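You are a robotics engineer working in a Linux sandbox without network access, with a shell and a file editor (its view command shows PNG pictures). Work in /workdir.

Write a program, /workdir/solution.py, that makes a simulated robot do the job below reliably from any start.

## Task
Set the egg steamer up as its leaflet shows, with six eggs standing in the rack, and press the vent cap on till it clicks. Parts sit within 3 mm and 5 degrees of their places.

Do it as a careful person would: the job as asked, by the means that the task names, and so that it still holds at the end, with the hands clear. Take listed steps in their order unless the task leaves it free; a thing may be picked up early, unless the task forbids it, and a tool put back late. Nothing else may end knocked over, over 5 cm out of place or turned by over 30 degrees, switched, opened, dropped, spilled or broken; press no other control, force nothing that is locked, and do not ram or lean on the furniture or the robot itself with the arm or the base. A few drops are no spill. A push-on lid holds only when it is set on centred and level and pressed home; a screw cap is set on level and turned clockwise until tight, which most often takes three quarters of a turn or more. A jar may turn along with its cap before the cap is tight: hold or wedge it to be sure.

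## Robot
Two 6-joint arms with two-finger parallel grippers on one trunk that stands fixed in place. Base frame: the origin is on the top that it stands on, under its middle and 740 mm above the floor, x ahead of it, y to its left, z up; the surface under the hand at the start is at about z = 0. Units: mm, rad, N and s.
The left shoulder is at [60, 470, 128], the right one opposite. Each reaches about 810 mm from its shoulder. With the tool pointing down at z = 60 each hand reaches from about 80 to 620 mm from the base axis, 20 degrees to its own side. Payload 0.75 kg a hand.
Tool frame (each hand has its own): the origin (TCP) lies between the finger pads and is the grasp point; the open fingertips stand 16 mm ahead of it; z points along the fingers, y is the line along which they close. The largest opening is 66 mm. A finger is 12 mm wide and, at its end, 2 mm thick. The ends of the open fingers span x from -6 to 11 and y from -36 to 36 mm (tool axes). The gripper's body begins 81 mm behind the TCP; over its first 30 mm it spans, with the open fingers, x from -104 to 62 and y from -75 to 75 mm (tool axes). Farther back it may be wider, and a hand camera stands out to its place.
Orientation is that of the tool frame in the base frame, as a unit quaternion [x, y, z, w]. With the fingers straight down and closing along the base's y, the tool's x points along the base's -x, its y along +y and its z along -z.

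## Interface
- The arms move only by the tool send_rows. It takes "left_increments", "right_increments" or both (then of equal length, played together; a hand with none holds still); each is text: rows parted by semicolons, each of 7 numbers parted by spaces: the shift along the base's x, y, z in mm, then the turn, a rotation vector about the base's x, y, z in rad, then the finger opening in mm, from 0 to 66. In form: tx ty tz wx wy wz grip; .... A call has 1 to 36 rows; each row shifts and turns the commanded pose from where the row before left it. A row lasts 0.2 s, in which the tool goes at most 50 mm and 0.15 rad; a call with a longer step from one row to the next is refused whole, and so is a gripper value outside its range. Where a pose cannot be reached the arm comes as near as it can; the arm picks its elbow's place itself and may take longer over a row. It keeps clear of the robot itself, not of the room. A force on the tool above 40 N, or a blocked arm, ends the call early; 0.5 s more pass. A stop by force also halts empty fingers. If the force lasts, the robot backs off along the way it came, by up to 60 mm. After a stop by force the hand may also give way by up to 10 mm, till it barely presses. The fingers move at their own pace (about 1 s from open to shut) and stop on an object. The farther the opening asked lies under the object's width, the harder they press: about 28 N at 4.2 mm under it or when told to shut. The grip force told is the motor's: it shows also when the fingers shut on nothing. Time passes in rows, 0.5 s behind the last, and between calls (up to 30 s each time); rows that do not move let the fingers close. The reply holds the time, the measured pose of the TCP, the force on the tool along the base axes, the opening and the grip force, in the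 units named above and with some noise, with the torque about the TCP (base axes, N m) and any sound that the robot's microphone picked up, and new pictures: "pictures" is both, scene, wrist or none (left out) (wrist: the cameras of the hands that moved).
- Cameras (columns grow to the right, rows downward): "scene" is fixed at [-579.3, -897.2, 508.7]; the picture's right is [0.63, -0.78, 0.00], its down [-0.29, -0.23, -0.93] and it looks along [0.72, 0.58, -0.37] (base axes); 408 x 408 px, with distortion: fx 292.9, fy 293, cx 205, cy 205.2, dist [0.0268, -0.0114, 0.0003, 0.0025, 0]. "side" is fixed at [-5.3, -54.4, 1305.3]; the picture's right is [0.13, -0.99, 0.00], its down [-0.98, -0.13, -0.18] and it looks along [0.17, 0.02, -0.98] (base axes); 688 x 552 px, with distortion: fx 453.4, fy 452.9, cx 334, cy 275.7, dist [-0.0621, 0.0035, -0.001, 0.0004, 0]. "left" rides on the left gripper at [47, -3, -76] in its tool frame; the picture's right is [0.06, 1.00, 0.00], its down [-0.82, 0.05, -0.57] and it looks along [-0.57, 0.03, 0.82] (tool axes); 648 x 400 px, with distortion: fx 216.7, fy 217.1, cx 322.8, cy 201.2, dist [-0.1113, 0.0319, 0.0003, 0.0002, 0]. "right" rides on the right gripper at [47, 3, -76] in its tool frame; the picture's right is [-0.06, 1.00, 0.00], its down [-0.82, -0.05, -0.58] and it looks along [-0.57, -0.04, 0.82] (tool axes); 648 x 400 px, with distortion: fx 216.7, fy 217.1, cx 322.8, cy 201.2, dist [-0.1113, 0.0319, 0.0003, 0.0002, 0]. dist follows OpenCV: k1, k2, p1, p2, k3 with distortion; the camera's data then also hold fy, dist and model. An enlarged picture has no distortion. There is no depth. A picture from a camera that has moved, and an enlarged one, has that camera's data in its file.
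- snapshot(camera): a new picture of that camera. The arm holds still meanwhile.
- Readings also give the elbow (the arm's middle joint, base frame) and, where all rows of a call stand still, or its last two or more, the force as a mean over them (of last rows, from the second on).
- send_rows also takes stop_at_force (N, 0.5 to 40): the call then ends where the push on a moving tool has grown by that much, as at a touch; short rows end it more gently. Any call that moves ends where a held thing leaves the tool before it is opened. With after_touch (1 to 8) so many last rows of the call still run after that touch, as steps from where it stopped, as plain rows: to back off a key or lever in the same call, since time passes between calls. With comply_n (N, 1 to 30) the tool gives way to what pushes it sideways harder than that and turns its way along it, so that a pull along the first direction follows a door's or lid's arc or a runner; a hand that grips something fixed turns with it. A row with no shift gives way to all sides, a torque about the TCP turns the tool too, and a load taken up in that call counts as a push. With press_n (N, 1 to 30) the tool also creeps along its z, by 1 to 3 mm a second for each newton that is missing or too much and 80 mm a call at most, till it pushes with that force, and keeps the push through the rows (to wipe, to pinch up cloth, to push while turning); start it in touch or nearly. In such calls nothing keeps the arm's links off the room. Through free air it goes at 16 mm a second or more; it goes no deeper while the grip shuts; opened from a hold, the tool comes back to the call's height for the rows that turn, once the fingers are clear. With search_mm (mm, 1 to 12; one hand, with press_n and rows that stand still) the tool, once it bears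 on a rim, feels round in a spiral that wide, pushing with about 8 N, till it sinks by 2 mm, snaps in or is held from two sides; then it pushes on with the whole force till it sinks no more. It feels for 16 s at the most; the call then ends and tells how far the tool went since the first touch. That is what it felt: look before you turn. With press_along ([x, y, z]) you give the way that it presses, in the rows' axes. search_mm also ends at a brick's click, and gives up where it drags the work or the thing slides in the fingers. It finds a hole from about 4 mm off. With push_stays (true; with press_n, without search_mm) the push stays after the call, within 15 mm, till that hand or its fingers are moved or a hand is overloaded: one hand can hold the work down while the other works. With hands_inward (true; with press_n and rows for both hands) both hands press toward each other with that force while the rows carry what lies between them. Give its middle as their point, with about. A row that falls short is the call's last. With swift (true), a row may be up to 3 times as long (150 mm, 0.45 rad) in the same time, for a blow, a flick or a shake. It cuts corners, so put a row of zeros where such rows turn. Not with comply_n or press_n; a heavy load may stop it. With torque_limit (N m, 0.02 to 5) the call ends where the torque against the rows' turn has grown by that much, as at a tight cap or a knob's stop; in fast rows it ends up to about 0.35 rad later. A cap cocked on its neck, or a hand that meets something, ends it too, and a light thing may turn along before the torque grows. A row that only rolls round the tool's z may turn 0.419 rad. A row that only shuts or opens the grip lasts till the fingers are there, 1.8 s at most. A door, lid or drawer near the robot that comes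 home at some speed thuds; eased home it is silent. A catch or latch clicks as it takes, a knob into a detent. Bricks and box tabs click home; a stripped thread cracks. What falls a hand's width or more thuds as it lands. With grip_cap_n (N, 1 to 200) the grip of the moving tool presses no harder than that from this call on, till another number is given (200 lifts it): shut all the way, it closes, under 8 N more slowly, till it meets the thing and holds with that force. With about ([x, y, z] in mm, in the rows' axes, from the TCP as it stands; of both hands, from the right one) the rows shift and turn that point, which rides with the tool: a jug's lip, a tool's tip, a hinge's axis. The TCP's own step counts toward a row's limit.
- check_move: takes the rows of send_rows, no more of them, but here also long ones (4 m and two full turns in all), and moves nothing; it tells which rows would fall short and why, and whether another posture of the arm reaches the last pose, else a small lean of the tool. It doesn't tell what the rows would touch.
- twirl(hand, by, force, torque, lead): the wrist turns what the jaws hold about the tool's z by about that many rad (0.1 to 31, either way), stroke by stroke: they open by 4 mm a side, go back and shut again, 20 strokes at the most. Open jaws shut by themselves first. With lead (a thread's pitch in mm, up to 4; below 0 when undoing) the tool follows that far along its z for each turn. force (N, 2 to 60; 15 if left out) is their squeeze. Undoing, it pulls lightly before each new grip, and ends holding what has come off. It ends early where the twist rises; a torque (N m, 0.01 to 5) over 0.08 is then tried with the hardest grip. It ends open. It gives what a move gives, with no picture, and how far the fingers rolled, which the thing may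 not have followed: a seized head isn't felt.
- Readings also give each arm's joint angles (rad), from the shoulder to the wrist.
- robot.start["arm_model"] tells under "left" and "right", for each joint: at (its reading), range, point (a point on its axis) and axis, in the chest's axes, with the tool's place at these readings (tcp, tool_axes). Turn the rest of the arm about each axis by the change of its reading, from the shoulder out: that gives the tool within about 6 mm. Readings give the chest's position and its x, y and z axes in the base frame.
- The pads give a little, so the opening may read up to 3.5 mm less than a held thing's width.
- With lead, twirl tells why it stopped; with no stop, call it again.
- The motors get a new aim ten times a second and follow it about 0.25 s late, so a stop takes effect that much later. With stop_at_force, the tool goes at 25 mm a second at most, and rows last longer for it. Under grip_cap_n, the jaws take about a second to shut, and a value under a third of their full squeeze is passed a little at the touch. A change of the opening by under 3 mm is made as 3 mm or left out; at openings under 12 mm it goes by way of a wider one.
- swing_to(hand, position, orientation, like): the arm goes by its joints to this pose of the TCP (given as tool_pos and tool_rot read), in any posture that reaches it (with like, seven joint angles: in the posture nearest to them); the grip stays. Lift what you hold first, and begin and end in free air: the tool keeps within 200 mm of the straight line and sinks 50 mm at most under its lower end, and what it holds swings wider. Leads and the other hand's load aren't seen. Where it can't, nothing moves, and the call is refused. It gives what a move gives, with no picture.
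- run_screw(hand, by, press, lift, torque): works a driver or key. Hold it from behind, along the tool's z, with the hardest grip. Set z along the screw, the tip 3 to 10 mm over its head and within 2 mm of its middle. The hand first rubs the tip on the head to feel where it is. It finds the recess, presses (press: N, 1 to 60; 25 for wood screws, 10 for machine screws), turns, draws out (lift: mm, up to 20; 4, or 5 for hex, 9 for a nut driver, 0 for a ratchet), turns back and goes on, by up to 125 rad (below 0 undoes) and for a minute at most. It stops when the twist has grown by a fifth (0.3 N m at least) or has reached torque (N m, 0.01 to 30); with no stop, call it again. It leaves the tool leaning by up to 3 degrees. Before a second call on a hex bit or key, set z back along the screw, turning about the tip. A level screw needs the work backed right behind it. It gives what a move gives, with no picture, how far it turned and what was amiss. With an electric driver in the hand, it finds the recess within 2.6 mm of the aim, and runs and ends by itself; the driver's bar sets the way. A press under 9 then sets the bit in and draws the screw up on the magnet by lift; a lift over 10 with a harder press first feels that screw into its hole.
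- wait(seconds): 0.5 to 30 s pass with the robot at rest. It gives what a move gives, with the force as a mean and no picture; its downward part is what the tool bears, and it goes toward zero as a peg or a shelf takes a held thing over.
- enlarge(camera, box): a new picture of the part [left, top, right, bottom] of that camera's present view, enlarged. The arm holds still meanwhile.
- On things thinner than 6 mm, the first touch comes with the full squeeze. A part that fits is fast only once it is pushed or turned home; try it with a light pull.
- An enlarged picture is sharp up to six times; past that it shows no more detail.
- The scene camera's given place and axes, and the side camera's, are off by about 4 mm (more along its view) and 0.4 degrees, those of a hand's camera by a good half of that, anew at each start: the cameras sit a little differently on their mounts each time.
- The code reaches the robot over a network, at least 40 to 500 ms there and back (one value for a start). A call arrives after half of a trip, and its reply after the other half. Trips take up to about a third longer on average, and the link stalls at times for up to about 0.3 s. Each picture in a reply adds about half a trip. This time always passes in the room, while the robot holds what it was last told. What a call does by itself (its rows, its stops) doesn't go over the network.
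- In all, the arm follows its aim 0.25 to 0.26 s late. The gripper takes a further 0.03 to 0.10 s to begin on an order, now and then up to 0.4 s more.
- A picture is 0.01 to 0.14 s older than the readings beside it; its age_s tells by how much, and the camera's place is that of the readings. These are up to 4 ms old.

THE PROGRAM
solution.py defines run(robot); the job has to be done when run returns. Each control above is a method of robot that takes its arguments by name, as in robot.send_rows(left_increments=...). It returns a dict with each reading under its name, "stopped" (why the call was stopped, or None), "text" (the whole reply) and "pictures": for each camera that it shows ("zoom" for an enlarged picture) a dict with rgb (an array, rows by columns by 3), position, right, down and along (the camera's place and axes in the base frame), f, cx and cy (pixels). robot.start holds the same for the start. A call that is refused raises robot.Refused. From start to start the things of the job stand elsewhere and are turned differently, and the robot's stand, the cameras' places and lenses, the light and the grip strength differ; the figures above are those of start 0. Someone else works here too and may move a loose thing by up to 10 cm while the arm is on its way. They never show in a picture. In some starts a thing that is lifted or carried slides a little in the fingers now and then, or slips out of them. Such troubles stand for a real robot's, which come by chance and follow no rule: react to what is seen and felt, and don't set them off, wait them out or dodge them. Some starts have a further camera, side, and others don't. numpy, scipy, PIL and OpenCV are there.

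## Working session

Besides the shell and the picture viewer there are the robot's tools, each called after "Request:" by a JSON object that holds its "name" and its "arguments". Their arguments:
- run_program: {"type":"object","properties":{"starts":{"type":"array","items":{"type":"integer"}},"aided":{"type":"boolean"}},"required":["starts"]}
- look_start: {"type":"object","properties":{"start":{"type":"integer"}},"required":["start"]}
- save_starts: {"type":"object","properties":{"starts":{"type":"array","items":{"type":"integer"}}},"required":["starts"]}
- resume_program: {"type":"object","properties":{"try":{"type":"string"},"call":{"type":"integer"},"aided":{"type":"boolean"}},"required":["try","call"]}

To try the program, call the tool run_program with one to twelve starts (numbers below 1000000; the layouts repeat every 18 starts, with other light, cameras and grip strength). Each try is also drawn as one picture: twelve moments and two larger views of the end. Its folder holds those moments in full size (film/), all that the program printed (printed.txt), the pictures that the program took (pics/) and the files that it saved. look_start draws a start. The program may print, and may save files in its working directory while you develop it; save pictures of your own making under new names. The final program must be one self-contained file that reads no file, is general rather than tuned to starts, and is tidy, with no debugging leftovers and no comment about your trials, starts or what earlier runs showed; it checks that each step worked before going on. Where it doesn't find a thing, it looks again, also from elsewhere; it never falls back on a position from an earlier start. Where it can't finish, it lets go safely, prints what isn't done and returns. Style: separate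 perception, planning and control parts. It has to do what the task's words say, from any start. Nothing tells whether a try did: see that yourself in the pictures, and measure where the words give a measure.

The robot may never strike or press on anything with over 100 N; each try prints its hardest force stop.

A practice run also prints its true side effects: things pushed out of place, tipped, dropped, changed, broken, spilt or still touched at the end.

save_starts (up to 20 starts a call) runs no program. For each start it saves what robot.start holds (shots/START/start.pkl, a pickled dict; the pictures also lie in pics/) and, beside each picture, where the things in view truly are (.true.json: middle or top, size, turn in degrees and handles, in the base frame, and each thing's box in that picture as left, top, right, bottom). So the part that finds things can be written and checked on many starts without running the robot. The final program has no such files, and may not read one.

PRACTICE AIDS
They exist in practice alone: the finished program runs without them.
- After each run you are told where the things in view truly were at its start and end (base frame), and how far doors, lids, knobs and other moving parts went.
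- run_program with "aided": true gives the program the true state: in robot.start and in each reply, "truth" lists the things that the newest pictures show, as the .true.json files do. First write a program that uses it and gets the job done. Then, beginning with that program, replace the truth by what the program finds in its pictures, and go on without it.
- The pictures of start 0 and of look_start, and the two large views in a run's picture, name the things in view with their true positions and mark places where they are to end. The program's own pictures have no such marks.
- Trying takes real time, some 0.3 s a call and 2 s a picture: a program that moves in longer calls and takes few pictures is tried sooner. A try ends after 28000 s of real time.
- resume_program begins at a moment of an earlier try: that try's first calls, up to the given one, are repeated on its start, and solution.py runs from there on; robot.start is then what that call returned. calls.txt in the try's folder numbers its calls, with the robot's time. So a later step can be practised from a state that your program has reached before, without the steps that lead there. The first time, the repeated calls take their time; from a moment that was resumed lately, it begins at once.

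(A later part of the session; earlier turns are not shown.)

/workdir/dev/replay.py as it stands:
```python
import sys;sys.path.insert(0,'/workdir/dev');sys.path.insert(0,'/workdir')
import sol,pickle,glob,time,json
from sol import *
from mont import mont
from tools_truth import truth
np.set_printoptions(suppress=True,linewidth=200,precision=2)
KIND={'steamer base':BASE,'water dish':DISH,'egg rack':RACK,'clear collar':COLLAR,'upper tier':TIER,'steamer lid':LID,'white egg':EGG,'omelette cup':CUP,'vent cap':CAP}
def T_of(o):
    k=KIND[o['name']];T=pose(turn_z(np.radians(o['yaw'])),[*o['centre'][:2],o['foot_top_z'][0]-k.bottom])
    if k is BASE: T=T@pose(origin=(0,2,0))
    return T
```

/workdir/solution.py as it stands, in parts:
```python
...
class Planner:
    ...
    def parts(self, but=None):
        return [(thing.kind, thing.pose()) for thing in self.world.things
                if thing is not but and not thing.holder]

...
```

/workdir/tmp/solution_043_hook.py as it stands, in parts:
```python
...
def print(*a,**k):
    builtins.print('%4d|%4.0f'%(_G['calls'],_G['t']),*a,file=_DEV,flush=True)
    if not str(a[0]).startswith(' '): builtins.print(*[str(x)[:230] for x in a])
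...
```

Request:
{"name": "run_program", "arguments": {"starts": [450000,450007,450013,450014,450015,450016,450017,450021,450024,450027,450029,450030], "aided": false}}

```text
start 450000: the program ran to its end; ended at 1075 s after 510 calls; force stops 0; side effects: none; picture: runs/044_start450000/film.png
truly, at the start (base frame, mm): steamer base middle [219.0, -226.0, 26.0], turned 75.0 degrees; water dish middle [253.0, -21.0, 10.0], turned -179.0 degrees; egg rack middle [420.0, 24.0, 17.0], turned -89.0 degrees; clear collar middle [270.0, -458.0, 30.0], turned 4.0 degrees; upper tier middle [443.0, -490.0, 18.0], turned -88.0 degrees; omelette cup middle [454.0, -711.0, 13.0], turned -17.0 degrees; omelette cup middle [307.0, -627.0, 13.0], turned -129.0 degrees; steamer lid middle [448.0, -221.0, 32.0], turned -88.0 degrees; white egg middle [281.0, 254.0, 36.0], turned 0.0 degrees; white egg middle [126.0, 192.0, 28.0], turned 103.0 degrees; white egg middle [483.0, 203.0, 28.0], turned -133.0 degrees; white egg middle [200.0, 77.0, 28.0], turned 175.0 degrees; white egg middle [296.0, 124.0, 28.0], turned 8.0 degrees; white egg middle [129.0, 112.0, 28.0], turned -76.0 degrees; vent cap middle [113.0, -638.0, 8.0], turned 142.0 degrees; funnel middle [425.0, 407.0, 61.0], turned -90.0 degrees
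truly, at the end (base frame, mm): steamer base middle [219.0, -226.0, 26.0], turned 75.0 degrees; water dish middle [216.0, -226.0, 31.0], turned 75.0 degrees; egg rack middle [217.0, -226.0, 60.0], turned 75.0 degrees; clear collar middle [217.0, -226.0, 73.0], turned 75.0 degrees; upper tier middle [217.0, -227.0, 114.0], turned -105.0 degrees; omelette cup middle [203.0, -275.0, 113.0], turned 132.0 degrees; omelette cup middle [230.0, -179.0, 113.0], turned -40.0 degrees; steamer lid middle [217.0, -226.0, 139.0], turned -105.0 degrees; white egg middle [260.0, -176.0, 63.0], turned 176.0 degrees; white egg middle [245.0, -233.0, 62.0], turned -165.0 degrees; white egg middle [205.0, -161.0, 62.0], turned -83.0 degrees; white egg middle [174.0, -275.0, 61.0], turned 105.0 degrees; white egg middle [189.0, -218.0, 62.0], turned -80.0 degrees; white egg middle [230.0, -290.0, 63.0], turned -31.0 degrees; vent cap middle [217.0, -226.0, 169.0], turned -83.0 degrees; whipper base middle [299.0, 700.0, 72.0], turned -90.0 degrees
Trying again, as the water dish is not where it was seen.
Trying again, as the egg is not in its place.
Trying again, as the right hand was stopped in row 10 (right hand): the held thing left the tool.
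The steamer is set up and its vent cap has clicked.

start 450007: the program ran to its end; ended at 859 s after 398 calls; force stops 0; side effects: none; picture: runs/044_start450007/film.png
truly, at the start (base frame, mm): steamer base middle [173.0, -60.0, 26.0], turned -104.0 degrees; water dish middle [268.0, 175.0, 10.0], turned -89.0 degrees; egg rack middle [425.0, 185.0, 17.0], turned -92.0 degrees; clear collar middle [166.0, -309.0, 30.0], turned 161.0 degrees; upper tier middle [404.0, -302.0, 18.0], turned -87.0 degrees; omelette cup middle [204.0, -486.0, 13.0], turned 121.0 degrees; omelette cup middle [430.0, -504.0, 13.0], turned 48.0 degrees; steamer lid middle [409.0, -59.0, 32.0], turned 106.0 degrees; white egg middle [131.0, 341.0, 28.0], turned 69.0 degrees; white egg middle [569.0, 316.0, 28.0], turned 87.0 degrees; white egg middle [399.0, 404.0, 36.0], turned 0.0 degrees; white egg middle [117.0, 181.0, 28.0], turned -17.0 degrees; white egg middle [340.0, 346.0, 36.0], turned 0.0 degrees; white egg middle [600.0, 228.0, 28.0], turned -117.0 degrees; vent cap middle [641.0, -415.0, 8.0], turned -108.0 degrees; steamer leaflet middle [639.0, -50.0, 133.0], turned -90.0 degrees
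truly, at the end (base frame, mm): steamer base middle [173.0, -60.0, 26.0], turned -104.0 degrees; water dish middle [175.0, -61.0, 31.0], turned -104.0 degrees; egg rack middle [175.0, -61.0, 60.0], turned -105.0 degrees; clear collar middle [175.0, -61.0, 73.0], turned 76.0 degrees; upper tier middle [175.0, -62.0, 114.0], turned -104.0 degrees; omelette cup middle [187.0, -13.0, 113.0], turned -150.0 degrees; omelette cup middle [162.0, -110.0, 113.0], turned 170.0 degrees; steamer lid middle [175.0, -62.0, 139.0], turned 76.0 degrees; white egg middle [188.0, -125.0, 62.0], turned -78.0 degrees; white egg middle [162.0, 4.0, 63.0], turned 179.0 degrees; white egg middle [203.0, -68.0, 63.0], turned -150.0 degrees; white egg middle [132.0, -110.0, 63.0], turned -92.0 degrees; white egg middle [147.0, -53.0, 61.0], turned -45.0 degrees; white egg middle [218.0, -11.0, 63.0], turned -86.0 degrees; vent cap middle [175.0, -62.0, 169.0], turned -91.0 degrees; whipper base middle [299.0, 850.0, 72.0], turned -90.0 degrees
The steamer is set up and its vent cap has clicked.

start 450013: the program ran to its end; ended at 1084 s after 436 calls; force stops 0; side effects: none; picture: runs/044_start450013/film.png
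truly, at the start (base frame, mm): steamer base middle [190.0, -130.0, 26.0], turned 3.0 degrees; water dish middle [145.0, 66.0, 10.0], turned 85.0 degrees; egg rack middle [429.0, 118.0, 17.0], turned -88.0 degrees; clear collar middle [239.0, -366.0, 30.0], turned -89.0 degrees; upper tier middle [451.0, -372.0, 18.0], turned -101.0 degrees; omelette cup middle [132.0, -598.0, 13.0], turned 0.0 degrees; omelette cup middle [296.0, -555.0, 13.0], turned 11.0 degrees; steamer lid middle [421.0, -100.0, 32.0], turned -99.0 degrees; white egg middle [281.0, 354.0, 36.0], turned 0.0 degrees; white egg middle [554.0, 292.0, 28.0], turned -156.0 degrees; white egg middle [307.0, 220.0, 28.0], turned -129.0 degrees; white egg middle [235.0, 205.0, 28.0], turned 159.0 degrees; white egg middle [108.0, 215.0, 28.0], turned 131.0 degrees; white egg middle [399.0, 296.0, 36.0], turned 0.0 degrees; vent cap middle [373.0, -521.0, 8.0], turned -150.0 degrees; steamer leaflet middle [641.0, -30.0, 133.0], turned -91.0 degrees
truly, at the end (base frame, mm): steamer base middle [190.0, -130.0, 26.0], turned 3.0 degrees; water dish middle [191.0, -128.0, 31.0], turned -178.0 degrees; egg rack middle [190.0, -127.0, 60.0], turned 2.0 degrees; clear collar middle [189.0, -128.0, 73.0], turned -177.0 degrees; upper tier middle [189.0, -128.0, 114.0], turned 3.0 degrees; omelette cup middle [139.0, -130.0, 113.0], turned -164.0 degrees; omelette cup middle [239.0, -126.0, 113.0], turned 74.0 degrees; steamer lid middle [189.0, -128.0, 139.0], turned 3.0 degrees; white egg middle [250.0, -153.0, 62.0], turned -177.0 degrees; white egg middle [188.0, -98.0, 62.0], turned 121.0 degrees; white egg middle [129.0, -101.0, 63.0], turned 74.0 degrees; white egg middle [191.0, -156.0, 62.0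], turned 38.0 degrees; white egg middle [132.0, -159.0, 62.0], turned -28.0 degrees; white egg middle [247.0, -96.0, 62.0], turned 93.0 degrees; vent cap middle [189.0, -128.0, 169.0], turned -57.0 degrees; whipper base middle [299.0, 800.0, 72.0], turned -90.0 degrees
Trying again, as the water dish is not in its place.
The steamer is set up and its vent cap has clicked.

start 450014: the program ran to its end; ended at 1124 s after 475 calls; force stops 0; side effects: none; picture: runs/044_start450014/film.png
truly, at the start (base frame, mm): steamer base middle [245.0, 20.0, 26.0], turned -102.0 degrees; water dish middle [181.0, 285.0, 10.0], turned 28.0 degrees; egg rack middle [423.0, 292.0, 17.0], turned -91.0 degrees; clear collar middle [100.0, -262.0, 30.0], turned -4.0 degrees; upper tier middle [439.0, -193.0, 18.0], turned -91.0 degrees; omelette cup middle [288.0, -445.0, 13.0], turned 166.0 degrees; omelette cup middle [412.0, -446.0, 13.0], turned 5.0 degrees; steamer lid middle [437.0, 66.0, 32.0], turned -87.0 degrees; white egg middle [281.0, 504.0, 36.0], turned 0.0 degrees; white egg middle [193.0, 444.0, 28.0], turned 25.0 degrees; white egg middle [572.0, 429.0, 28.0], turned -22.0 degrees; white egg middle [281.0, 446.0, 36.0], turned 0.0 degrees; white egg middle [340.0, 446.0, 36.0], turned 0.0 degrees; white egg middle [399.0, 446.0, 36.0], turned 0.0 degrees; vent cap middle [360.0, -380.0, 8.0], turned 101.0 degrees; wooden egg stand middle [340.0, 475.0, 11.0], turned 0.0 degrees
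truly, at the end (base frame, mm): steamer base middle [245.0, 20.0, 26.0], turned -102.0 degrees; water dish middle [248.0, 20.0, 31.0], turned -102.0 degrees; egg rack middle [247.0, 19.0, 60.0], turned -102.0 degrees; clear collar middle [247.0, 19.0, 73.0], turned 78.0 degrees; upper tier middle [246.0, 18.0, 114.0], turned -102.0 degrees; omelette cup middle [236.0, -30.0, 113.0], turned -158.0 degrees; omelette cup middle [257.0, 67.0, 113.0], turned 109.0 degrees; steamer lid middle [247.0, 19.0, 139.0], turned -102.0 degrees; white egg middle [218.0, 25.0, 61.0], turned -12.0 degrees; white egg middle [230.0, 83.0, 62.0], turned -43.0 degrees; white egg middle [275.0, 13.0, 62.0], turned 114.0 degrees; white egg middle [263.0, -45.0, 63.0], turned 3.0 degrees; white egg middle [206.0, -33.0, 63.0], turned -57.0 degrees; white egg middle [287.0, 71.0, 62.0], turned -161.0 degrees; vent cap middle [247.0, 19.0, 169.0], turned 88.0 degrees; whipper bowl middle [280.0, 745.0, 38.0], turned -90.0 degrees
Trying again, as the egg rack is not in its place.
Trying again, as the egg was not plainly standing where it was seen.
Trying again, as the egg is not in its place.
The steamer is set up and its vent cap has clicked.

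start 450015: the program ran to its end; ended at 1155 s after 480 calls; force stops 0; side effects: none; picture: runs/044_start450015/film.png
truly, at the start (base frame, mm): steamer base middle [236.0, -114.0, 26.0], turned -91.0 degrees; water dish middle [267.0, 122.0, 10.0], turned -81.0 degrees; egg rack middle [449.0, 146.0, 17.0], turned -94.0 degrees; clear collar middle [238.0, -369.0, 30.0], turned 119.0 degrees; upper tier middle [441.0, -342.0, 18.0], turned -86.0 degrees; omelette cup middle [184.0, -584.0, 13.0], turned 174.0 degrees; omelette cup middle [450.0, -545.0, 13.0], turned 67.0 degrees; steamer lid middle [431.0, -91.0, 32.0], turned -86.0 degrees; white egg middle [281.0, 354.0, 36.0], turned 0.0 degrees; white egg middle [528.0, 321.0, 28.0], turned -31.0 degrees; white egg middle [399.0, 354.0, 36.0], turned 0.0 degrees; white egg middle [144.0, 299.0, 28.0], turned -67.0 degrees; white egg middle [91.0, 125.0, 28.0], turned 120.0 degrees; white egg middle [399.0, 296.0, 36.0], turned 0.0 degrees; vent cap middle [312.0, -526.0, 8.0], turned -54.0 degrees; wooden egg stand middle [340.0, 325.0, 11.0], turned 0.0 degrees
truly, at the end (base frame, mm): steamer base middle [236.0, -114.0, 26.0], turned -91.0 degrees; water dish middle [239.0, -115.0, 31.0], turned -91.0 degrees; egg rack middle [238.0, -114.0, 60.0], turned -91.0 degrees; clear collar middle [238.0, -115.0, 73.0], turned 89.0 degrees; upper tier middle [238.0, -116.0, 114.0], turned -91.0 degrees; omelette cup middle [239.0, -65.0, 113.0], turned -34.0 degrees; omelette cup middle [237.0, -166.0, 113.0], turned -178.0 degrees; steamer lid middle [238.0, -116.0, 139.0], turned -91.0 degrees; white egg middle [268.0, -56.0, 61.0], turned 89.0 degrees; white egg middle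 [267.0, -115.0, 61.0], turned -1.0 degrees; white egg middle [209.0, -114.0, 63.0], turned 104.0 degrees; white egg middle [266.0, -174.0, 62.0], turned -85.0 degrees; white egg middle [208.0, -173.0, 63.0], turned 104.0 degrees; white egg middle [210.0, -55.0, 61.0], turned -121.0 degrees; vent cap middle [238.0, -116.0, 169.0], turned 19.0 degrees; whipper base middle [298.0, 800.0, 72.0], turned -90.0 degrees
The steamer is set up and its vent cap has clicked.

start 450016: the program ran to its end; ended at 973 s after 415 calls; force stops 0; side effects: none; picture: runs/044_start450016/film.png
truly, at the start (base frame, mm): steamer base middle [263.0, -46.0, 26.0], turned -95.0 degrees; water dish middle [286.0, 200.0, 10.0], turned -91.0 degrees; egg rack middle [444.0, 200.0, 17.0], turned -90.0 degrees; clear collar middle [219.0, -301.0, 30.0], turned 93.0 degrees; upper tier middle [432.0, -297.0, 18.0], turned -99.0 degrees; omelette cup middle [204.0, -509.0, 13.0], turned -63.0 degrees; omelette cup middle [337.0, -521.0, 13.0], turned 129.0 degrees; steamer lid middle [440.0, -40.0, 32.0], turned -87.0 degrees; white egg middle [65.0, 280.0, 28.0], turned -135.0 degrees; white egg middle [339.0, 399.0, 36.0], turned 0.0 degrees; white egg middle [398.0, 399.0, 36.0], turned 0.0 degrees; white egg middle [483.0, 368.0, 28.0], turned -63.0 degrees; white egg middle [340.0, 341.0, 36.0], turned 0.0 degrees; white egg middle [171.0, 302.0, 28.0], turned -95.0 degrees; vent cap middle [463.0, -550.0, 8.0], turned -107.0 degrees; steamer leaflet middle [639.0, -50.0, 133.0], turned -90.0 degrees
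truly, at the end (base frame, mm): steamer base middle [263.0, -46.0, 26.0], turned -95.0 degrees; water dish middle [266.0, -46.0, 31.0], turned 85.0 degrees; egg rack middle [265.0, -46.0, 60.0], turned -95.0 degrees; clear collar middle [264.0, -47.0, 73.0], turned 85.0 degrees; upper tier middle [264.0, -48.0, 114.0], turned -95.0 degrees; omelette cup middle [269.0, 2.0, 113.0], turned 38.0 degrees; omelette cup middle [260.0, -98.0, 113.0], turned 172.0 degrees; steamer lid middle [264.0, -47.0, 139.0], turned -95.0 degrees; white egg middle [289.0, -108.0, 61.0], turned 115.0 degrees; white egg middle [240.0, 15.0, 63.0], turned -50.0 degrees; white egg middle [298.0, 10.0, 63.0], turned -110.0 degrees; white egg middle [293.0, -49.0, 63.0], turned 99.0 degrees; white egg middle [236.0, -44.0, 61.0], turned 115.0 degrees; white egg middle [231.0, -103.0, 62.0], turned -155.0 degrees; vent cap middle [264.0, -47.0, 169.0], turned -21.0 degrees; whipper bowl middle [280.0, 645.0, 38.0], turned -90.0 degrees
Trying again, as the omelette cup is not where it was seen.
The steamer is set up and its vent cap has clicked.

start 450017: the program ran to its end; ended at 1055 s after 406 calls; force stops 0; side effects: none; picture: runs/044_start450017/film.png
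truly, at the start (base frame, mm): steamer base middle [207.0, -49.0, 26.0], turned 23.0 degrees; water dish middle [261.0, 211.0, 10.0], turned -93.0 degrees; egg rack middle [437.0, 234.0, 17.0], turned -76.0 degrees; clear collar middle [126.0, -285.0, 30.0], turned -179.0 degrees; upper tier middle [440.0, -260.0, 18.0], turned -82.0 degrees; omelette cup middle [345.0, -502.0, 13.0], turned 63.0 degrees; omelette cup middle [258.0, -426.0, 13.0], turned -84.0 degrees; steamer lid middle [440.0, -9.0, 32.0], turned -94.0 degrees; white egg middle [81.0, 264.0, 28.0], turned 80.0 degrees; white egg middle [336.0, 472.0, 36.0], turned -3.0 degrees; white egg middle [73.0, 140.0, 28.0], turned 78.0 degrees; white egg middle [586.0, 384.0, 28.0], turned -144.0 degrees; white egg middle [333.0, 414.0, 36.0], turned -3.0 degrees; white egg middle [392.0, 411.0, 36.0], turned -3.0 degrees; vent cap middle [362.0, -413.0, 8.0], turned 105.0 degrees; steamer leaflet middle [639.0, -35.0, 133.0], turned -91.0 degrees
truly, at the end (base frame, mm): steamer base middle [207.0, -49.0, 26.0], turned 23.0 degrees; water dish middle [205.0, -48.0, 31.0], turned 23.0 degrees; egg rack middle [206.0, -47.0, 60.0], turned -157.0 degrees; clear collar middle [205.0, -47.0, 73.0], turned -157.0 degrees; upper tier middle [205.0, -48.0, 114.0], turned 23.0 degrees; omelette cup middle [159.0, -68.0, 113.0], turned 131.0 degrees; omelette cup middle [251.0, -28.0, 113.0], turned -33.0 degrees; steamer lid middle [205.0, -48.0, 139.0], turned -157.0 degrees; white egg middle [140.0, -43.0, 63.0], turned 73.0 degrees; white egg middle [217.0, -73.0, 63.0], turned -25.0 degrees; white egg middle [163.0, -97.0, 61.0], turned 23.0 degrees; white egg middle [248.0, 4.0, 62.0], turned 119.0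 degrees; white egg middle [272.0, -50.0, 62.0], turned -37.0 degrees; white egg middle [194.0, -20.0, 63.0], turned -113.0 degrees; vent cap middle [205.0, -48.0, 169.0], turned 128.0 degrees; whipper bowl middle [280.0, 695.0, 38.0], turned -90.0 degrees
The steamer is set up and its vent cap has clicked.

start 450021: the program ran to its end; ended at 1014 s after 417 calls; force stops 0; side effects: none; picture: runs/044_start450021/film.png
truly, at the start (base frame, mm): steamer base middle [283.0, 0.0, 26.0], turned -90.0 degrees; water dish middle [260.0, 190.0, 10.0], turned 178.0 degrees; egg rack middle [446.0, 257.0, 17.0], turned -91.0 degrees; clear collar middle [248.0, -240.0, 30.0], turned 74.0 degrees; upper tier middle [434.0, -246.0, 18.0], turned -89.0 degrees; omelette cup middle [107.0, -337.0, 13.0], turned 95.0 degrees; omelette cup middle [313.0, -444.0, 13.0], turned 70.0 degrees; steamer lid middle [455.0, 0.0, 32.0], turned -90.0 degrees; white egg middle [295.0, 464.0, 36.0], turned 2.0 degrees; white egg middle [354.0, 466.0, 36.0], turned 2.0 degrees; white egg middle [529.0, 426.0, 28.0], turned -26.0 degrees; white egg middle [279.0, 294.0, 28.0], turned 87.0 degrees; white egg middle [105.0, 274.0, 28.0], turned -37.0 degrees; white egg middle [201.0, 298.0, 28.0], turned -159.0 degrees; vent cap middle [300.0, -523.0, 8.0], turned -33.0 degrees; steamer leaflet middle [639.0, 0.0, 133.0], turned -90.0 degrees
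truly, at the end (base frame, mm): steamer base middle [283.0, 0.0, 26.0], turned -90.0 degrees; water dish middle [286.0, 1.0, 31.0], turned -90.0 degrees; egg rack middle [284.0, 0.0, 60.0], turned -90.0 degrees; clear collar middle [285.0, -1.0, 73.0], turned 90.0 degrees; upper tier middle [284.0, -1.0, 114.0], turned -90.0 degrees; omelette cup middle [284.0, 49.0, 113.0], turned -108.0 degrees; omelette cup middle [284.0, -51.0, 113.0], turned 146.0 degrees; steamer lid middle [285.0, 0.0, 139.0], turned -90.0 degrees; white egg middle [313.0, 0.0, 63.0], turned -44.0 degrees; white egg middle [256.0, 59.0, 63.0], turned 165.0 degrees; white egg middle [314.0, 59.0, 63.0], turned 80.0 degrees; white egg middle [255.0, -59.0, 61.0], turned 30.0 degrees; white egg middle [255.0, 0.0, 63.0], turned 42.0 degrees; white egg middle [313.0, -59.0, 62.0], turned 153.0 degrees; vent cap middle [285.0, 0.0, 169.0], turned 102.0 degrees; whipper bowl middle [280.0, 695.0, 38.0], turned -90.0 degrees
The steamer is set up and its vent cap has clicked.

start 450024: the program ran to its end; ended at 856 s after 407 calls; force stops 0; side effects: none; picture: runs/044_start450024/film.png
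truly, at the start (base frame, mm): steamer base middle [235.0, 15.0, 26.0], turned -98.0 degrees; water dish middle [211.0, 248.0, 10.0], turned -91.0 degrees; egg rack middle [457.0, 241.0, 17.0], turned -93.0 degrees; clear collar middle [148.0, -236.0, 30.0], turned -12.0 degrees; upper tier middle [417.0, -233.0, 18.0], turned 84.0 degrees; omelette cup middle [504.0, -481.0, 13.0], turned 101.0 degrees; omelette cup middle [210.0, -384.0, 13.0], turned -158.0 degrees; steamer lid middle [435.0, 13.0, 32.0], turned -101.0 degrees; white egg middle [288.0, 456.0, 36.0], turned 3.0 degrees; white egg middle [197.0, 398.0, 28.0], turned -38.0 degrees; white egg middle [406.0, 462.0, 36.0], turned 3.0 degrees; white egg middle [290.0, 398.0, 36.0], turned 3.0 degrees; white egg middle [349.0, 401.0, 36.0], turned 3.0 degrees; white egg middle [589.0, 344.0, 28.0], turned 69.0 degrees; vent cap middle [220.0, -504.0, 8.0], turned 177.0 degrees; wooden egg stand middle [348.0, 430.0, 11.0], turned 3.0 degrees
truly, at the end (base frame, mm): steamer base middle [235.0, 15.0, 26.0], turned -98.0 degrees; water dish middle [237.0, 16.0, 31.0], turned -98.0 degrees; egg rack middle [237.0, 15.0, 60.0], turned -98.0 degrees; clear collar middle [237.0, 14.0, 73.0], turned 82.0 degrees; upper tier middle [237.0, 13.0, 114.0], turned -98.0 degrees; omelette cup middle [230.0, -36.0, 113.0], turned 139.0 degrees; omelette cup middle [243.0, 63.0, 113.0], turned -17.0 degrees; steamer lid middle [237.0, 14.0, 139.0], turned -98.0 degrees; white egg middle [266.0, 11.0, 63.0], turned 8.0 degrees; white egg middle [200.0, -40.0, 62.0], turned -72.0 degrees; white egg middle [216.0, 77.0, 61.0], turned -98.0 degrees; white egg middle [258.0, -48.0, 62.0], turned -7.0 degrees; white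 egg middle [208.0, 19.0, 63.0], turned 39.0 degrees; white egg middle [274.0, 69.0, 62.0], turned -180.0 degrees; vent cap middle [237.0, 14.0, 169.0], turned 50.0 degrees; whipper bowl middle [280.0, 695.0, 38.0], turned -90.0 degrees
The steamer is set up and its vent cap has clicked.

start 450027: the program ran to its end; ended at 1008 s after 560 calls; force stops 0; side effects: none; picture: runs/044_start450027/film.png
truly, at the start (base frame, mm): steamer base middle [193.0, 57.0, 26.0], turned 176.0 degrees; water dish middle [228.0, 263.0, 10.0], turned -93.0 degrees; egg rack middle [384.0, 267.0, 17.0], turned -91.0 degrees; clear collar middle [128.0, -211.0, 30.0], turned 16.0 degrees; upper tier middle [385.0, -211.0, 18.0], turned -92.0 degrees; omelette cup middle [187.0, -373.0, 13.0], turned 17.0 degrees; omelette cup middle [255.0, -486.0, 13.0], turned -93.0 degrees; steamer lid middle [410.0, 27.0, 32.0], turned -91.0 degrees; white egg middle [14.0, 330.0, 28.0], turned -162.0 degrees; white egg middle [255.0, 518.0, 36.0], turned 7.0 degrees; white egg middle [313.0, 526.0, 36.0], turned 7.0 degrees; white egg middle [16.0, 180.0, 28.0], turned -110.0 degrees; white egg middle [573.0, 422.0, 28.0], turned 42.0 degrees; white egg middle [94.0, 281.0, 28.0], turned 92.0 degrees; vent cap middle [354.0, -414.0, 8.0], turned 31.0 degrees; steamer leaflet middle [589.0, 50.0, 133.0], turned -90.0 degrees
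truly, at the end (base frame, mm): steamer base middle [193.0, 57.0, 26.0], turned 176.0 degrees; water dish middle [192.0, 54.0, 31.0], turned -4.0 degrees; egg rack middle [192.0, 54.0, 60.0], turned -4.0 degrees; clear collar middle [192.0, 54.0, 73.0], turned -4.0 degrees; upper tier middle [192.0, 54.0, 114.0], turned -4.0 degrees; omelette cup middle [142.0, 58.0, 113.0], turned 128.0 degrees; omelette cup middle [242.0, 50.0, 113.0], turned 50.0 degrees; steamer lid middle [192.0, 54.0, 139.0], turned 176.0 degrees; white egg middle [190.0, 25.0, 63.0], turned -166.0 degrees; white egg middle [135.0, 88.0, 63.0], turned -24.0 degrees; white egg middle [249.0, 21.0, 62.0], turned -129.0 degrees; white egg middle [253.0, 79.0, 63.0], turned -142.0 degrees; white egg middle [194.0, 83.0, 63.0], turned 98.0 degrees; white egg middle [131.0, 30.0, 63.0], turned 74.0 degrees; vent cap middle [192.0, 54.0, 169.0], turned -138.0 degrees; whipper bowl middle [230.0, 745.0, 38.0], turned -90.0 degrees
Trying again, as the egg is not where it was seen.
Trying again, as the egg was not plainly standing where it was seen.
Trying again, as the egg is not in its place.
The steamer is set up and its vent cap has clicked.

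start 450029: the program ran to its end; ended at 924 s after 441 calls; force stops 0; side effects: none; picture: runs/044_start450029/film.png
truly, at the start (base frame, mm): steamer base middle [240.0, -23.0, 26.0], turned -114.0 degrees; water dish middle [194.0, 244.0, 10.0], turned -18.0 degrees; egg rack middle [416.0, 228.0, 17.0], turned -97.0 degrees; clear collar middle [212.0, -290.0, 30.0], turned -54.0 degrees; upper tier middle [445.0, -240.0, 18.0], turned -89.0 degrees; omelette cup middle [433.0, -397.0, 13.0], turned -68.0 degrees; omelette cup middle [206.0, -501.0, 13.0], turned -21.0 degrees; steamer lid middle [451.0, 12.0, 32.0], turned -89.0 degrees; white egg middle [270.0, 444.0, 36.0], turned 2.0 degrees; white egg middle [329.0, 446.0, 36.0], turned 2.0 degrees; white egg middle [509.0, 428.0, 28.0], turned -44.0 degrees; white egg middle [47.0, 282.0, 28.0], turned 89.0 degrees; white egg middle [331.0, 388.0, 36.0], turned 2.0 degrees; white egg middle [390.0, 391.0, 36.0], turned 2.0 degrees; vent cap middle [348.0, -491.0, 8.0], turned 124.0 degrees; wooden egg stand middle [330.0, 417.0, 11.0], turned 2.0 degrees
truly, at the end (base frame, mm): steamer base middle [240.0, -23.0, 26.0], turned -114.0 degrees; water dish middle [242.0, -23.0, 31.0], turned -114.0 degrees; egg rack middle [241.0, -24.0, 60.0], turned -114.0 degrees; clear collar middle [241.0, -24.0, 73.0], turned -114.0 degrees; upper tier middle [241.0, -25.0, 114.0], turned -114.0 degrees; omelette cup middle [262.0, 21.0, 113.0], turned 74.0 degrees; omelette cup middle [221.0, -71.0, 113.0], turned -30.0 degrees; steamer lid middle [241.0, -24.0, 139.0], turned -114.0 degrees; white egg middle [268.0, -36.0, 61.0], turned -54.0 degrees; white egg middle [239.0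, 42.0, 63.0], turned -98.0 degrees; white egg middle [292.0, 18.0, 63.0], turned -67.0 degrees; white egg middle [191.0, -66.0, 61.0], turned 126.0 degrees; white egg middle [215.0, -12.0, 63.0], turned 24.0 degrees; white egg middle [244.0, -90.0, 61.0], turned -174.0 degrees; vent cap middle [241.0, -24.0, 169.0], turned -173.0 degrees; whipper bowl middle [280.0, 695.0, 38.0], turned -90.0 degrees
Trying again, as the omelette cup is not where it was seen.
The steamer is set up and its vent cap has clicked.

start 450030: the program ran to its end; ended at 961 s after 435 calls; force stops 0; side effects: none; picture: runs/044_start450030/film.png
truly, at the start (base frame, mm): steamer base middle [210.0, -5.0, 26.0], turned 155.0 degrees; water dish middle [276.0, 223.0, 10.0], turned -90.0 degrees; egg rack middle [413.0, 249.0, 17.0], turned -89.0 degrees; clear collar middle [275.0, -240.0, 30.0], turned -92.0 degrees; upper tier middle [443.0, -230.0, 18.0], turned -89.0 degrees; omelette cup middle [149.0, -327.0, 13.0], turned 157.0 degrees; omelette cup middle [429.0, -399.0, 13.0], turned 74.0 degrees; steamer lid middle [440.0, -1.0, 32.0], turned -85.0 degrees; white egg middle [93.0, 275.0, 28.0], turned -83.0 degrees; white egg middle [535.0, 404.0, 28.0], turned -177.0 degrees; white egg middle [574.0, 297.0, 28.0], turned 159.0 degrees; white egg middle [281.0, 396.0, 36.0], turned 0.0 degrees; white egg middle [106.0, 155.0, 28.0], turned 19.0 degrees; white egg middle [399.0, 524.0, 28.0], turned 8.0 degrees; vent cap middle [221.0, -427.0, 8.0], turned -41.0 degrees; steamer leaflet middle [640.0, -30.0, 133.0], turned -89.0 degrees
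truly, at the end (base frame, mm): steamer base middle [210.0, -5.0, 26.0], turned 155.0 degrees; water dish middle [209.0, -6.0, 31.0], turned -25.0 degrees; egg rack middle [209.0, -7.0, 60.0], turned -25.0 degrees; clear collar middle [209.0, -7.0, 73.0], turned -25.0 degrees; upper tier middle [209.0, -8.0, 114.0], turned -25.0 degrees; omelette cup middle [164.0, 13.0, 113.0], turned 177.0 degrees; omelette cup middle [255.0, -29.0, 113.0], turned 98.0 degrees; steamer lid middle [210.0, -8.0, 139.0], turned -25.0 degrees; white egg middle [197.0, -33.0, 62.0], turned -121.0 degrees; white egg middle [275.0, -5.0, 61.0], turned 65.0 degrees; white egg middle [168.0, 44.0, 62.0], turned -85.0 degrees; white egg middle [143.0, -8.0, 63.0], turned -8.0 degrees; white egg middle [250.0, -58.0, 62.0], turned 27.0 degrees; white egg middle [221.0, 19.0, 62.0], turned -167.0 degrees; vent cap middle [210.0, -8.0, 169.0], turned 68.0 degrees; whipper bowl middle [280.0, 695.0, 38.0], turned -90.0 degrees
Trying again, as the egg is not where it was seen.
Trying again, as the egg was not plainly standing where it was seen.
The steamer is set up and its vent cap has clicked.
```

```bash
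cd /workdir && cp solution.py tmp/solution_044.py && cp -r src tmp/src_044 && ls runs/044_start450000 && ls runs/044_start450000/film && for d in runs/044_*; do echo "== $d"; cat $d/printed.txt; grep -ciE "thud|crack|click" $d/calls.txt; done; head -c 1500 runs/044_start450000/calls.txt
```

```text
calls.txt
film
film.png
pics
printed.txt
solution.py
00_0s.png
01_46s.png
02_95s.png
03_128s.png
04_192s.png
05_241s.png
06_357s.png
07_449s.png
08_627s.png
09_774s.png
10_1012s.png
11_1075s.png
== runs/044_start450000
Trying again, as the water dish is not where it was seen.
Trying again, as the egg is not in its place.
Trying again, as the right hand was stopped in row 10 (right hand): the held thing left the tool.
The steamer is set up and its vent cap has clicked.
0
== runs/044_start450007
The steamer is set up and its vent cap has clicked.
0
== runs/044_start450013
Trying again, as the water dish is not in its place.
The steamer is set up and its vent cap has clicked.
0
== runs/044_start450014
Trying again, as the egg rack is not in its place.
Trying again, as the egg was not plainly standing where it was seen.
Trying again, as the egg is not in its place.
The steamer is set up and its vent cap has clicked.
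0
== runs/044_start450015
The steamer is set up and its vent cap has clicked.
0
== runs/044_start450016
Trying again, as the omelette cup is not where it was seen.
The steamer is set up and its vent cap has clicked.
0
== runs/044_start450017
The steamer is set up and its vent cap has clicked.
0
== runs/044_start450021
The steamer is set up and its vent cap has clicked.
0
== runs/044_start450024
The steamer is set up and its vent cap has clicked.
0
== runs/044_start450027
Trying again, as the egg is not where it was seen.
Trying again, as the egg was not plainly standing where it was seen.
Trying again, as the egg is not in its place.
The steamer is set up and its vent cap has clicked.
0
== runs/044_start450029
Trying again, as the omelette cup is not where it was seen.
The steamer is set up and its vent cap has clicked.
0
== runs/044_start450030
Trying again, as the egg is not where it was seen.
Trying again, as the egg was not plainly standing where it was seen.
The steamer is set up and its vent cap has clicked.
0
1 4.5 s send_rows
2 8.7 s send_rows
3 8.8 s enlarge
4 8.9 s enlarge
5 9.0 s enlarge
6 9.1 s enlarge
7 34.3 s enlarge
8 34.7 s enlarge
9 35.8 s enlarge
10 36.2 s enlarge
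11 37.2 s enlarge
12 38.3 s enlarge
13 39.4 s enlarge
14 40.5 s enlarge
15 43.5 s enlarge
16 46.0 s enlarge
17 46.9 s enlarge
18 60.0 s send_rows
19 60.0 s snapshot
20 64.3 s send_rows
21 64.3 s snapshot
22 65.6 s enlarge
23 69.3 s send_rows
24 69.4 s snapshot
25 73.0 s send_rows
26 73.1 s snapshot
27 77.1 s send_rows
28 77.2 s snapshot
29 77.9 s enlarge
30 78.2 s enlarge
31 82.5 s send_rows
32 82.6 s snapshot
33 86.3 s send_rows
34 86.3 s snapshot
35 86.8 s enlarge
36 89.7 s send_rows
37 89.8 s snapshot
38 90.2 s enlarge
39 90.5 s enlarge
40 95.5 s send_rows
41 101.7 s send_rows
42 101.8 s snapshot
43 105.9 s send_rows
44 105.9 s snapshot
45 110.8 s send_rows
46 110.8 s snapshot
47 114.2 s send_rows
48 114.3 s snapshot
49 118.0 s send_rows
50 118.0 s snapshot
51 122.7 s send_rows
52 122.8 s snapshot
53 123.2 s enlarge
54 128.0 s send_rows
55 128.1 s snapshot
56 132.1 s send_rows
57 132.1 s snapshot
58 137.4 s send_rows
59 137.5 s snapshot
60 142.6 s send_rows
61 142.7 s enlarge
62 144.5 s send_rows
63 146.9 s send_rows
64 146.9 s enlarge
65 150.1 s send_rows
66 154.3 s send_rows
67 154.4 s snapshot
68 156.6 s enlarge
69 157.0 s enlarge
70 157.9 s check_move
71 158.0 s check_move
72 158.2 s check_move
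73 158.3 s check_move
74 158.4 s check_move
75 158.5 s check_move
76 158.7 s check_move
77 158.7 s check_move
```

View /workdir/runs/044_start450000/film.png

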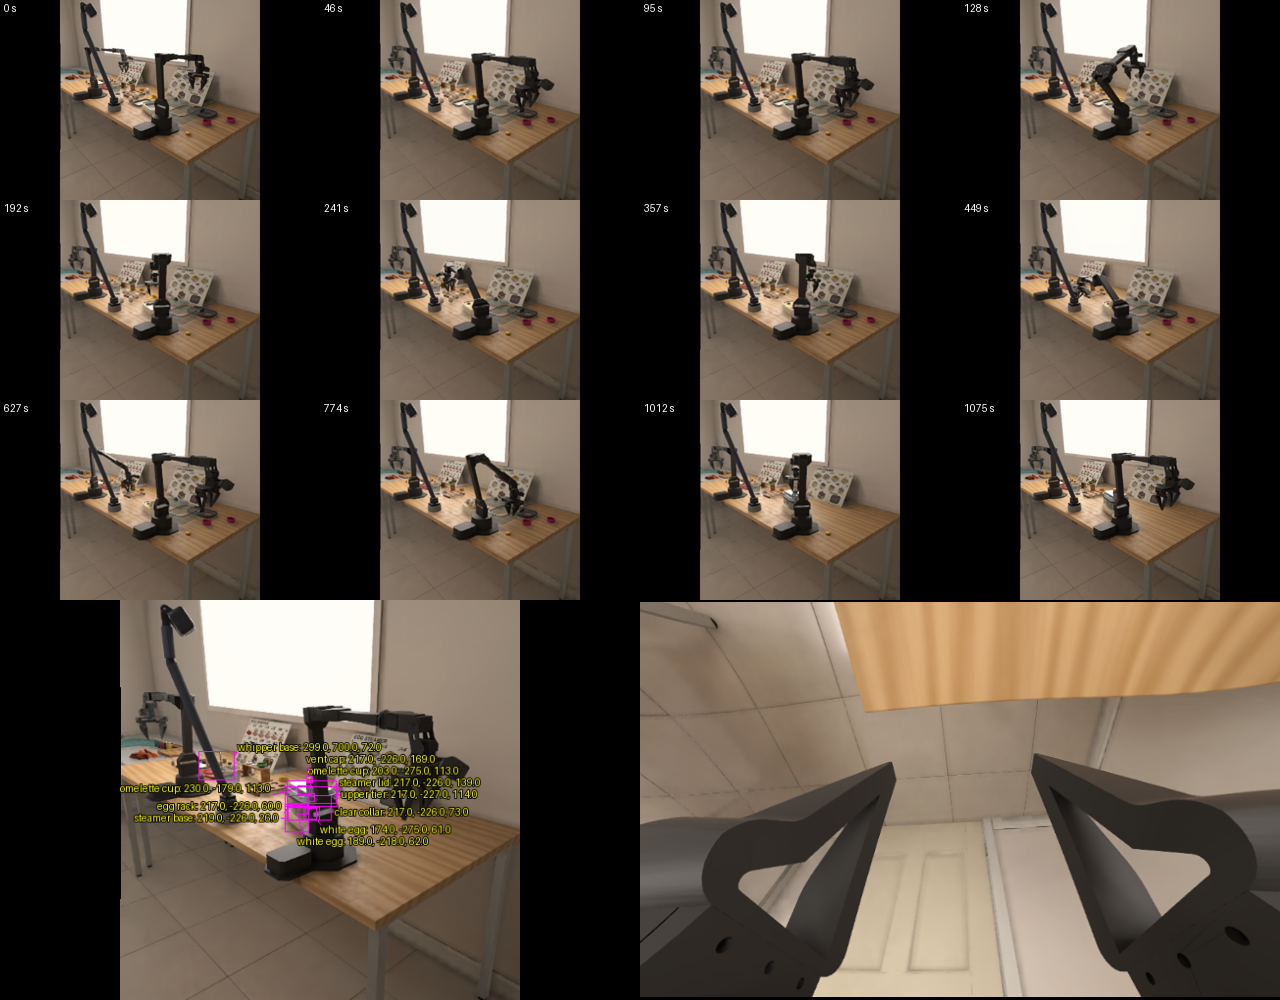

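```bash
cd /workdir && cat > tmp/end044.py <<'EOF'
import numpy as np
# base(x,y,turn), dish, rack, collar, tier (x,y,turn), lid, cap, cups, eggs
R={
450000:((219,-226,75),(216,-226,75),(217,-226,75),(217,-226,75),(217,-227,-105),(217,-226,-105),(217,-226),[(203,-275),(230,-179)],[(260,-176),(245,-233),(205,-161),(174,-275),(189,-218),(230,-290)]),
450007:((173,-60,-104),(175,-61,-104),(175,-61,-105),(175,-61,76),(175,-62,-104),(175,-62,76),(175,-62),[(187,-13),(162,-110)],[(188,-125),(162,4),(203,-68),(132,-110),(147,-53),(218,-11)]),
450013:((190,-130,3),(191,-128,-178),(190,-127,2),(189,-128,-177),(189,-128,3),(189,-128,3),(189,-128),[(139,-130),(239,-126)],[(250,-153),(188,-98),(129,-101),(191,-156),(132,-159),(247,-96)]),
450014:((245,20,-102),(248,20,-102),(247,19,-102),(247,19,78),(246,18,-102),(247,19,-102),(247,19),[(236,-30),(257,67)],[(218,25),(230,83),(275,13),(263,-45),(206,-33),(287,71)]),
450015:((236,-114,-91),(239,-115,-91),(238,-114,-91),(238,-115,89),(238,-116,-91),(238,-116,-91),(238,-116),[(239,-65),(237,-166)],[(268,-56),(267,-115),(209,-114),(266,-174),(208,-173),(210,-55)]),
450016:((263,-46,-95),(266,-46,85),(265,-46,-95),(264,-47,85),(264,-48,-95),(264,-47,-95),(264,-47),[(269,2),(260,-98)],[(289,-108),(240,15),(298,10),(293,-49),(236,-44),(231,-103)]),
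450017:((207,-49,23),(205,-48,23),(206,-47,-157),(205,-47,-157),(205,-48,23),(205,-48,-157),(205,-48),[(159,-68),(251,-28)],[(140,-43),(217,-73),(163,-97),(248,4),(272,-50),(194,-20)]),
450021:((283,0,-90),(286,1,-90),(284,0,-90),(285,-1,90),(284,-1,-90),(285,0,-90),(285,0),[(284,49),(284,-51)],[(313,0),(256,59),(314,59),(255,-59),(255,0),(313,-59)]),
450024:((235,15,-98),(237,16,-98),(237,15,-98),(237,14,82),(237,13,-98),(237,14,-98),(237,14),[(230,-36),(243,63)],[(266,11),(200,-40),(216,77),(258,-48),(208,19),(274,69)]),
450027:((193,57,176),(192,54,-4),(192,54,-4),(192,54,-4),(192,54,-4),(192,54,176),(192,54),[(142,58),(242,50)],[(190,25),(135,88),(249,21),(253,79),(194,83),(131,30)]),
450029:((240,-23,-114),(242,-23,-114),(241,-24,-114),(241,-24,-114),(241,-25,-114),(241,-24,-114),(241,-24),[(262,21),(221,-71)],[(268,-36),(239,42),(292,18),(191,-66),(215,-12),(244,-90)]),
450030:((210,-5,155),(209,-6,-25),(209,-7,-25),(209,-7,-25),(209,-8,-25),(210,-8,-25),(210,-8),[(164,13),(255,-29)],[(197,-33),(275,-5),(168,44),(143,-8),(250,-58),(221,19)]),
}
for s,(b,*parts,cap,cups,eggs) in R.items():
    a=np.radians(b[2]); X=np.array([np.cos(a),np.sin(a)]); Y=np.array([-X[1],X[0]])
    c=np.array(b[:2])+2*Y
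    off=[np.linalg.norm(np.array(p[:2])-c) for p in parts]
    turn=[abs((p[2]-b[2]+90)%180-90) for p in parts]
    loc=lambda p,o:np.array([(np.array(p)-np.array(o[:2]))@X,(np.array(p)-np.array(o[:2]))@Y])
    cu=max(np.linalg.norm(np.abs(loc(p,parts[3]))-[50,0]) for p in cups)
    eg=max(min(np.linalg.norm(np.abs(loc(p,parts[1]))-[x,29]) for x in (0,59)) for p in eggs)
    print(s,'parts off max %.1f mm, turn max %d deg, cap %.1f, cups %.1f, eggs %.1f'%(max(off),max(turn),np.linalg.norm(np.array(cap)-parts[4][:2]),cu,eg))
EOF
python tmp/end044.py; ls runs/044_start450000/pics | wc -l; ls runs/044_start450000/pics | head -8; cat dev/show.py; grep -n "is not in its place" -B14 -A6 solution.py | sed -n 1,140p
```

```text
450000 parts off max 1.5 mm, turn max 0 deg, cap 0.0, cups 1.1, eggs 0.9
450007 parts off max 1.5 mm, turn max 1 deg, cap 0.0, cups 1.0, eggs 1.4
450013 parts off max 1.1 mm, turn max 1 deg, cap 0.0, cups 0.6, eggs 1.1
450014 parts off max 1.9 mm, turn max 0 deg, cap 0.0, cups 1.0, eggs 0.9
450015 parts off max 2.0 mm, turn max 0 deg, cap 0.0, cups 1.0, eggs 0.5
450016 parts off max 2.1 mm, turn max 0 deg, cap 0.0, cups 0.7, eggs 1.3
450017 parts off max 1.5 mm, turn max 0 deg, cap 0.0, cups 0.5, eggs 1.6
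450021 parts off max 1.4 mm, turn max 0 deg, cap 0.0, cups 0.0, eggs 1.0
450024 parts off max 1.7 mm, turn max 0 deg, cap 0.0, cups 1.1, eggs 0.7
450027 parts off max 1.3 mm, turn max 0 deg, cap 0.0, cups 0.5, eggs 1.0
450029 parts off max 1.4 mm, turn max 0 deg, cap 0.0, cups 0.7, eggs 0.6
450030 parts off max 1.5 mm, turn max 0 deg, cap 0.0, cups 0.7, eggs 0.7
380
000_left.json
000_left.png
000_right.json
000_right.png
000_scene.json
000_scene.png
000_side.json
000_side.png
"""show.py run n1 n2 ... : overlays of logged fits (red = fitted, blue = prior if -p)"""
import sys,os;sys.path.insert(0,'/workdir/dev')
from replay import *
KN={k.name:k for k in KIND.values()}
class Fake(World):
    def __init__(s,l):
        s.l=l;s.things=[]
        class A:
            opening=l['opening']
            def camera(a): return l['camT']
            def tool(a): return l['tool']
        s.arms={l['cam']:A()} if l['tool'] is not None else {}
    def camera_pose(s,p): return s.l['camT']
def pic(l):
    d=dict(l['pic']);d['rgb']=cv2.imdecode(d['rgb'],1);return Picture(l['cam'],d)
def edges(l,p,T):
    return Fake(l).visible_outline(p,KN[l['kind']],T,[(KN[k],B) for k,B in l['bodies']])
def refit(l,p=None):
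    p=p or pic(l);return EdgeFitter(p,l['camT']).fit(lambda at:edges(l,p,at),l['T0'],l['S']+EdgeFitter.FLOOR)
def draw(im,l,p,T,col,k=2):
    e,_=edges(l,p,T)
    for u in p.project(apply(inverse(l['camT'])@T,e[:,:3])): cv2.circle(im,tuple(int(v) for v in np.round(((u+.5)*k-.5)*16)),20,col,-1,cv2.LINE_AA,4)
def load(run):
    d=sorted(glob.glob(f'/workdir/runs/{run}*'))[0];L,P,T=pickle.load(open(d+'/fits.pkl','rb'))
    for l in L: l['pic']=P[l['n']]
    return L
if __name__=='__main__':
    L=load(sys.argv[1]);ims=[];lab=[]
    for n in [int(a) for a in sys.argv[2:] if a[0]!='-']:
        ls=[l for l in L if l['n']==n];p=pic(ls[0]);im=cv2.resize((255*(p.rgb/255)**.85).astype(np.uint8),None,fx=2,fy=2,interpolation=cv2.INTER_CUBIC);t='#%d '%n
        for l,c in zip(ls,[(255,0,0),(0,200,0),(255,0,255),(0,200,200)]*9):
            if '-p' in sys.argv: draw(im,l,p,l['T0'],(0,0,255))
            if '-r' in sys.argv:
                f=refit(l,p);l['T']=f and nudged(l['T0'],f.twist);l['score']=f and f.score
            if l['T'] is not None:
                if '-n' not in sys.argv: draw(im,l,p,l['T'],c)
                t+='%s %.2f '%(l['kind'],l['score'])
        ims.append(im);lab.append(t)
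    c=2 if len(ims)<=6 else 3
    W=int(os.environ.get('W',1400));mont(ims,'/workdir/tmp/m0.png',c,W//c,int(W//c*.62),labels=lab)
2392-            doubtful = [thing for thing in doubtful
2393-                        if not (thing in seen and self.sits_well(thing))]
2394-            if not doubtful:
2395-                break
2396-        for thing in self.world.seated(step.kind):
2397-            if thing in seen or self.clicked:
2398-                self.judge(thing)
2399-            else:
2400-                self.search.lose(thing)
2401-        if step.kind in (EGG, CUP, CAP):
2402-            self.judge(support, leeway=1.6)
2403-        if step in self.open_steps():
2404-            if step.kind is COLLAR:
2405-                self.judge(self.world.all_of(RACK)[0])
2406:            raise Mishap("the %s is not in its place" % step.kind.name)
2407-
2408-    # ---- picking and placing
2409-
2410-    def sight_loose(self, thing, first):
2411-        """Look closely at a part that is about to be picked."""
2412-        picture = self.eyes.look(self.arms.hand.name, [thing])
```

```bash
cd /workdir && cat > tmp/sheet.py <<'EOF'
import sys,glob,os,cv2,numpy as np
run,a,b=sys.argv[1],int(sys.argv[2]),int(sys.argv[3]);out=sys.argv[4]
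step=int(sys.argv[5]) if len(sys.argv)>5 else 1
cols=int(os.environ.get('C',8));W=int(os.environ.get('W',1760))//cols;H=int(W*.64)
fs=[f for f in sorted(glob.glob(f'runs/044_start{run}/pics/*.png')) if a<=int(os.path.basename(f)[:3])<=b][::step]
rows=(len(fs)+cols-1)//cols;S=np.zeros((rows*H,cols*W,3),np.uint8)
for i,f in enumerate(fs):
    im=cv2.imread(f);k=min(W/im.shape[1],H/im.shape[0]);im=cv2.resize(im,None,fx=k,fy=k,interpolation=cv2.INTER_AREA)[:H,:W]
    y,x=i//cols*H,i%cols*W;S[y:y+im.shape[0],x:x+im.shape[1]]=im
    cv2.putText(S,os.path.basename(f)[:-4],(x+2,y+12),0,.42,(0,255,255),1,cv2.LINE_AA)
cv2.imwrite(out,S);print(len(fs))
EOF
ls runs/044_start450000/pics | tail -3; python tmp/sheet.py 450000 40 150 tmp/s0.png; for s in 450013 450014 450027 450030; do ls runs/044_start$s/pics | tail -1; done
```

```text
549_zoom.png
559_zoom.json
559_zoom.png
37
488_zoom.png
527_zoom.png
608_zoom.png
484_zoom.png
```

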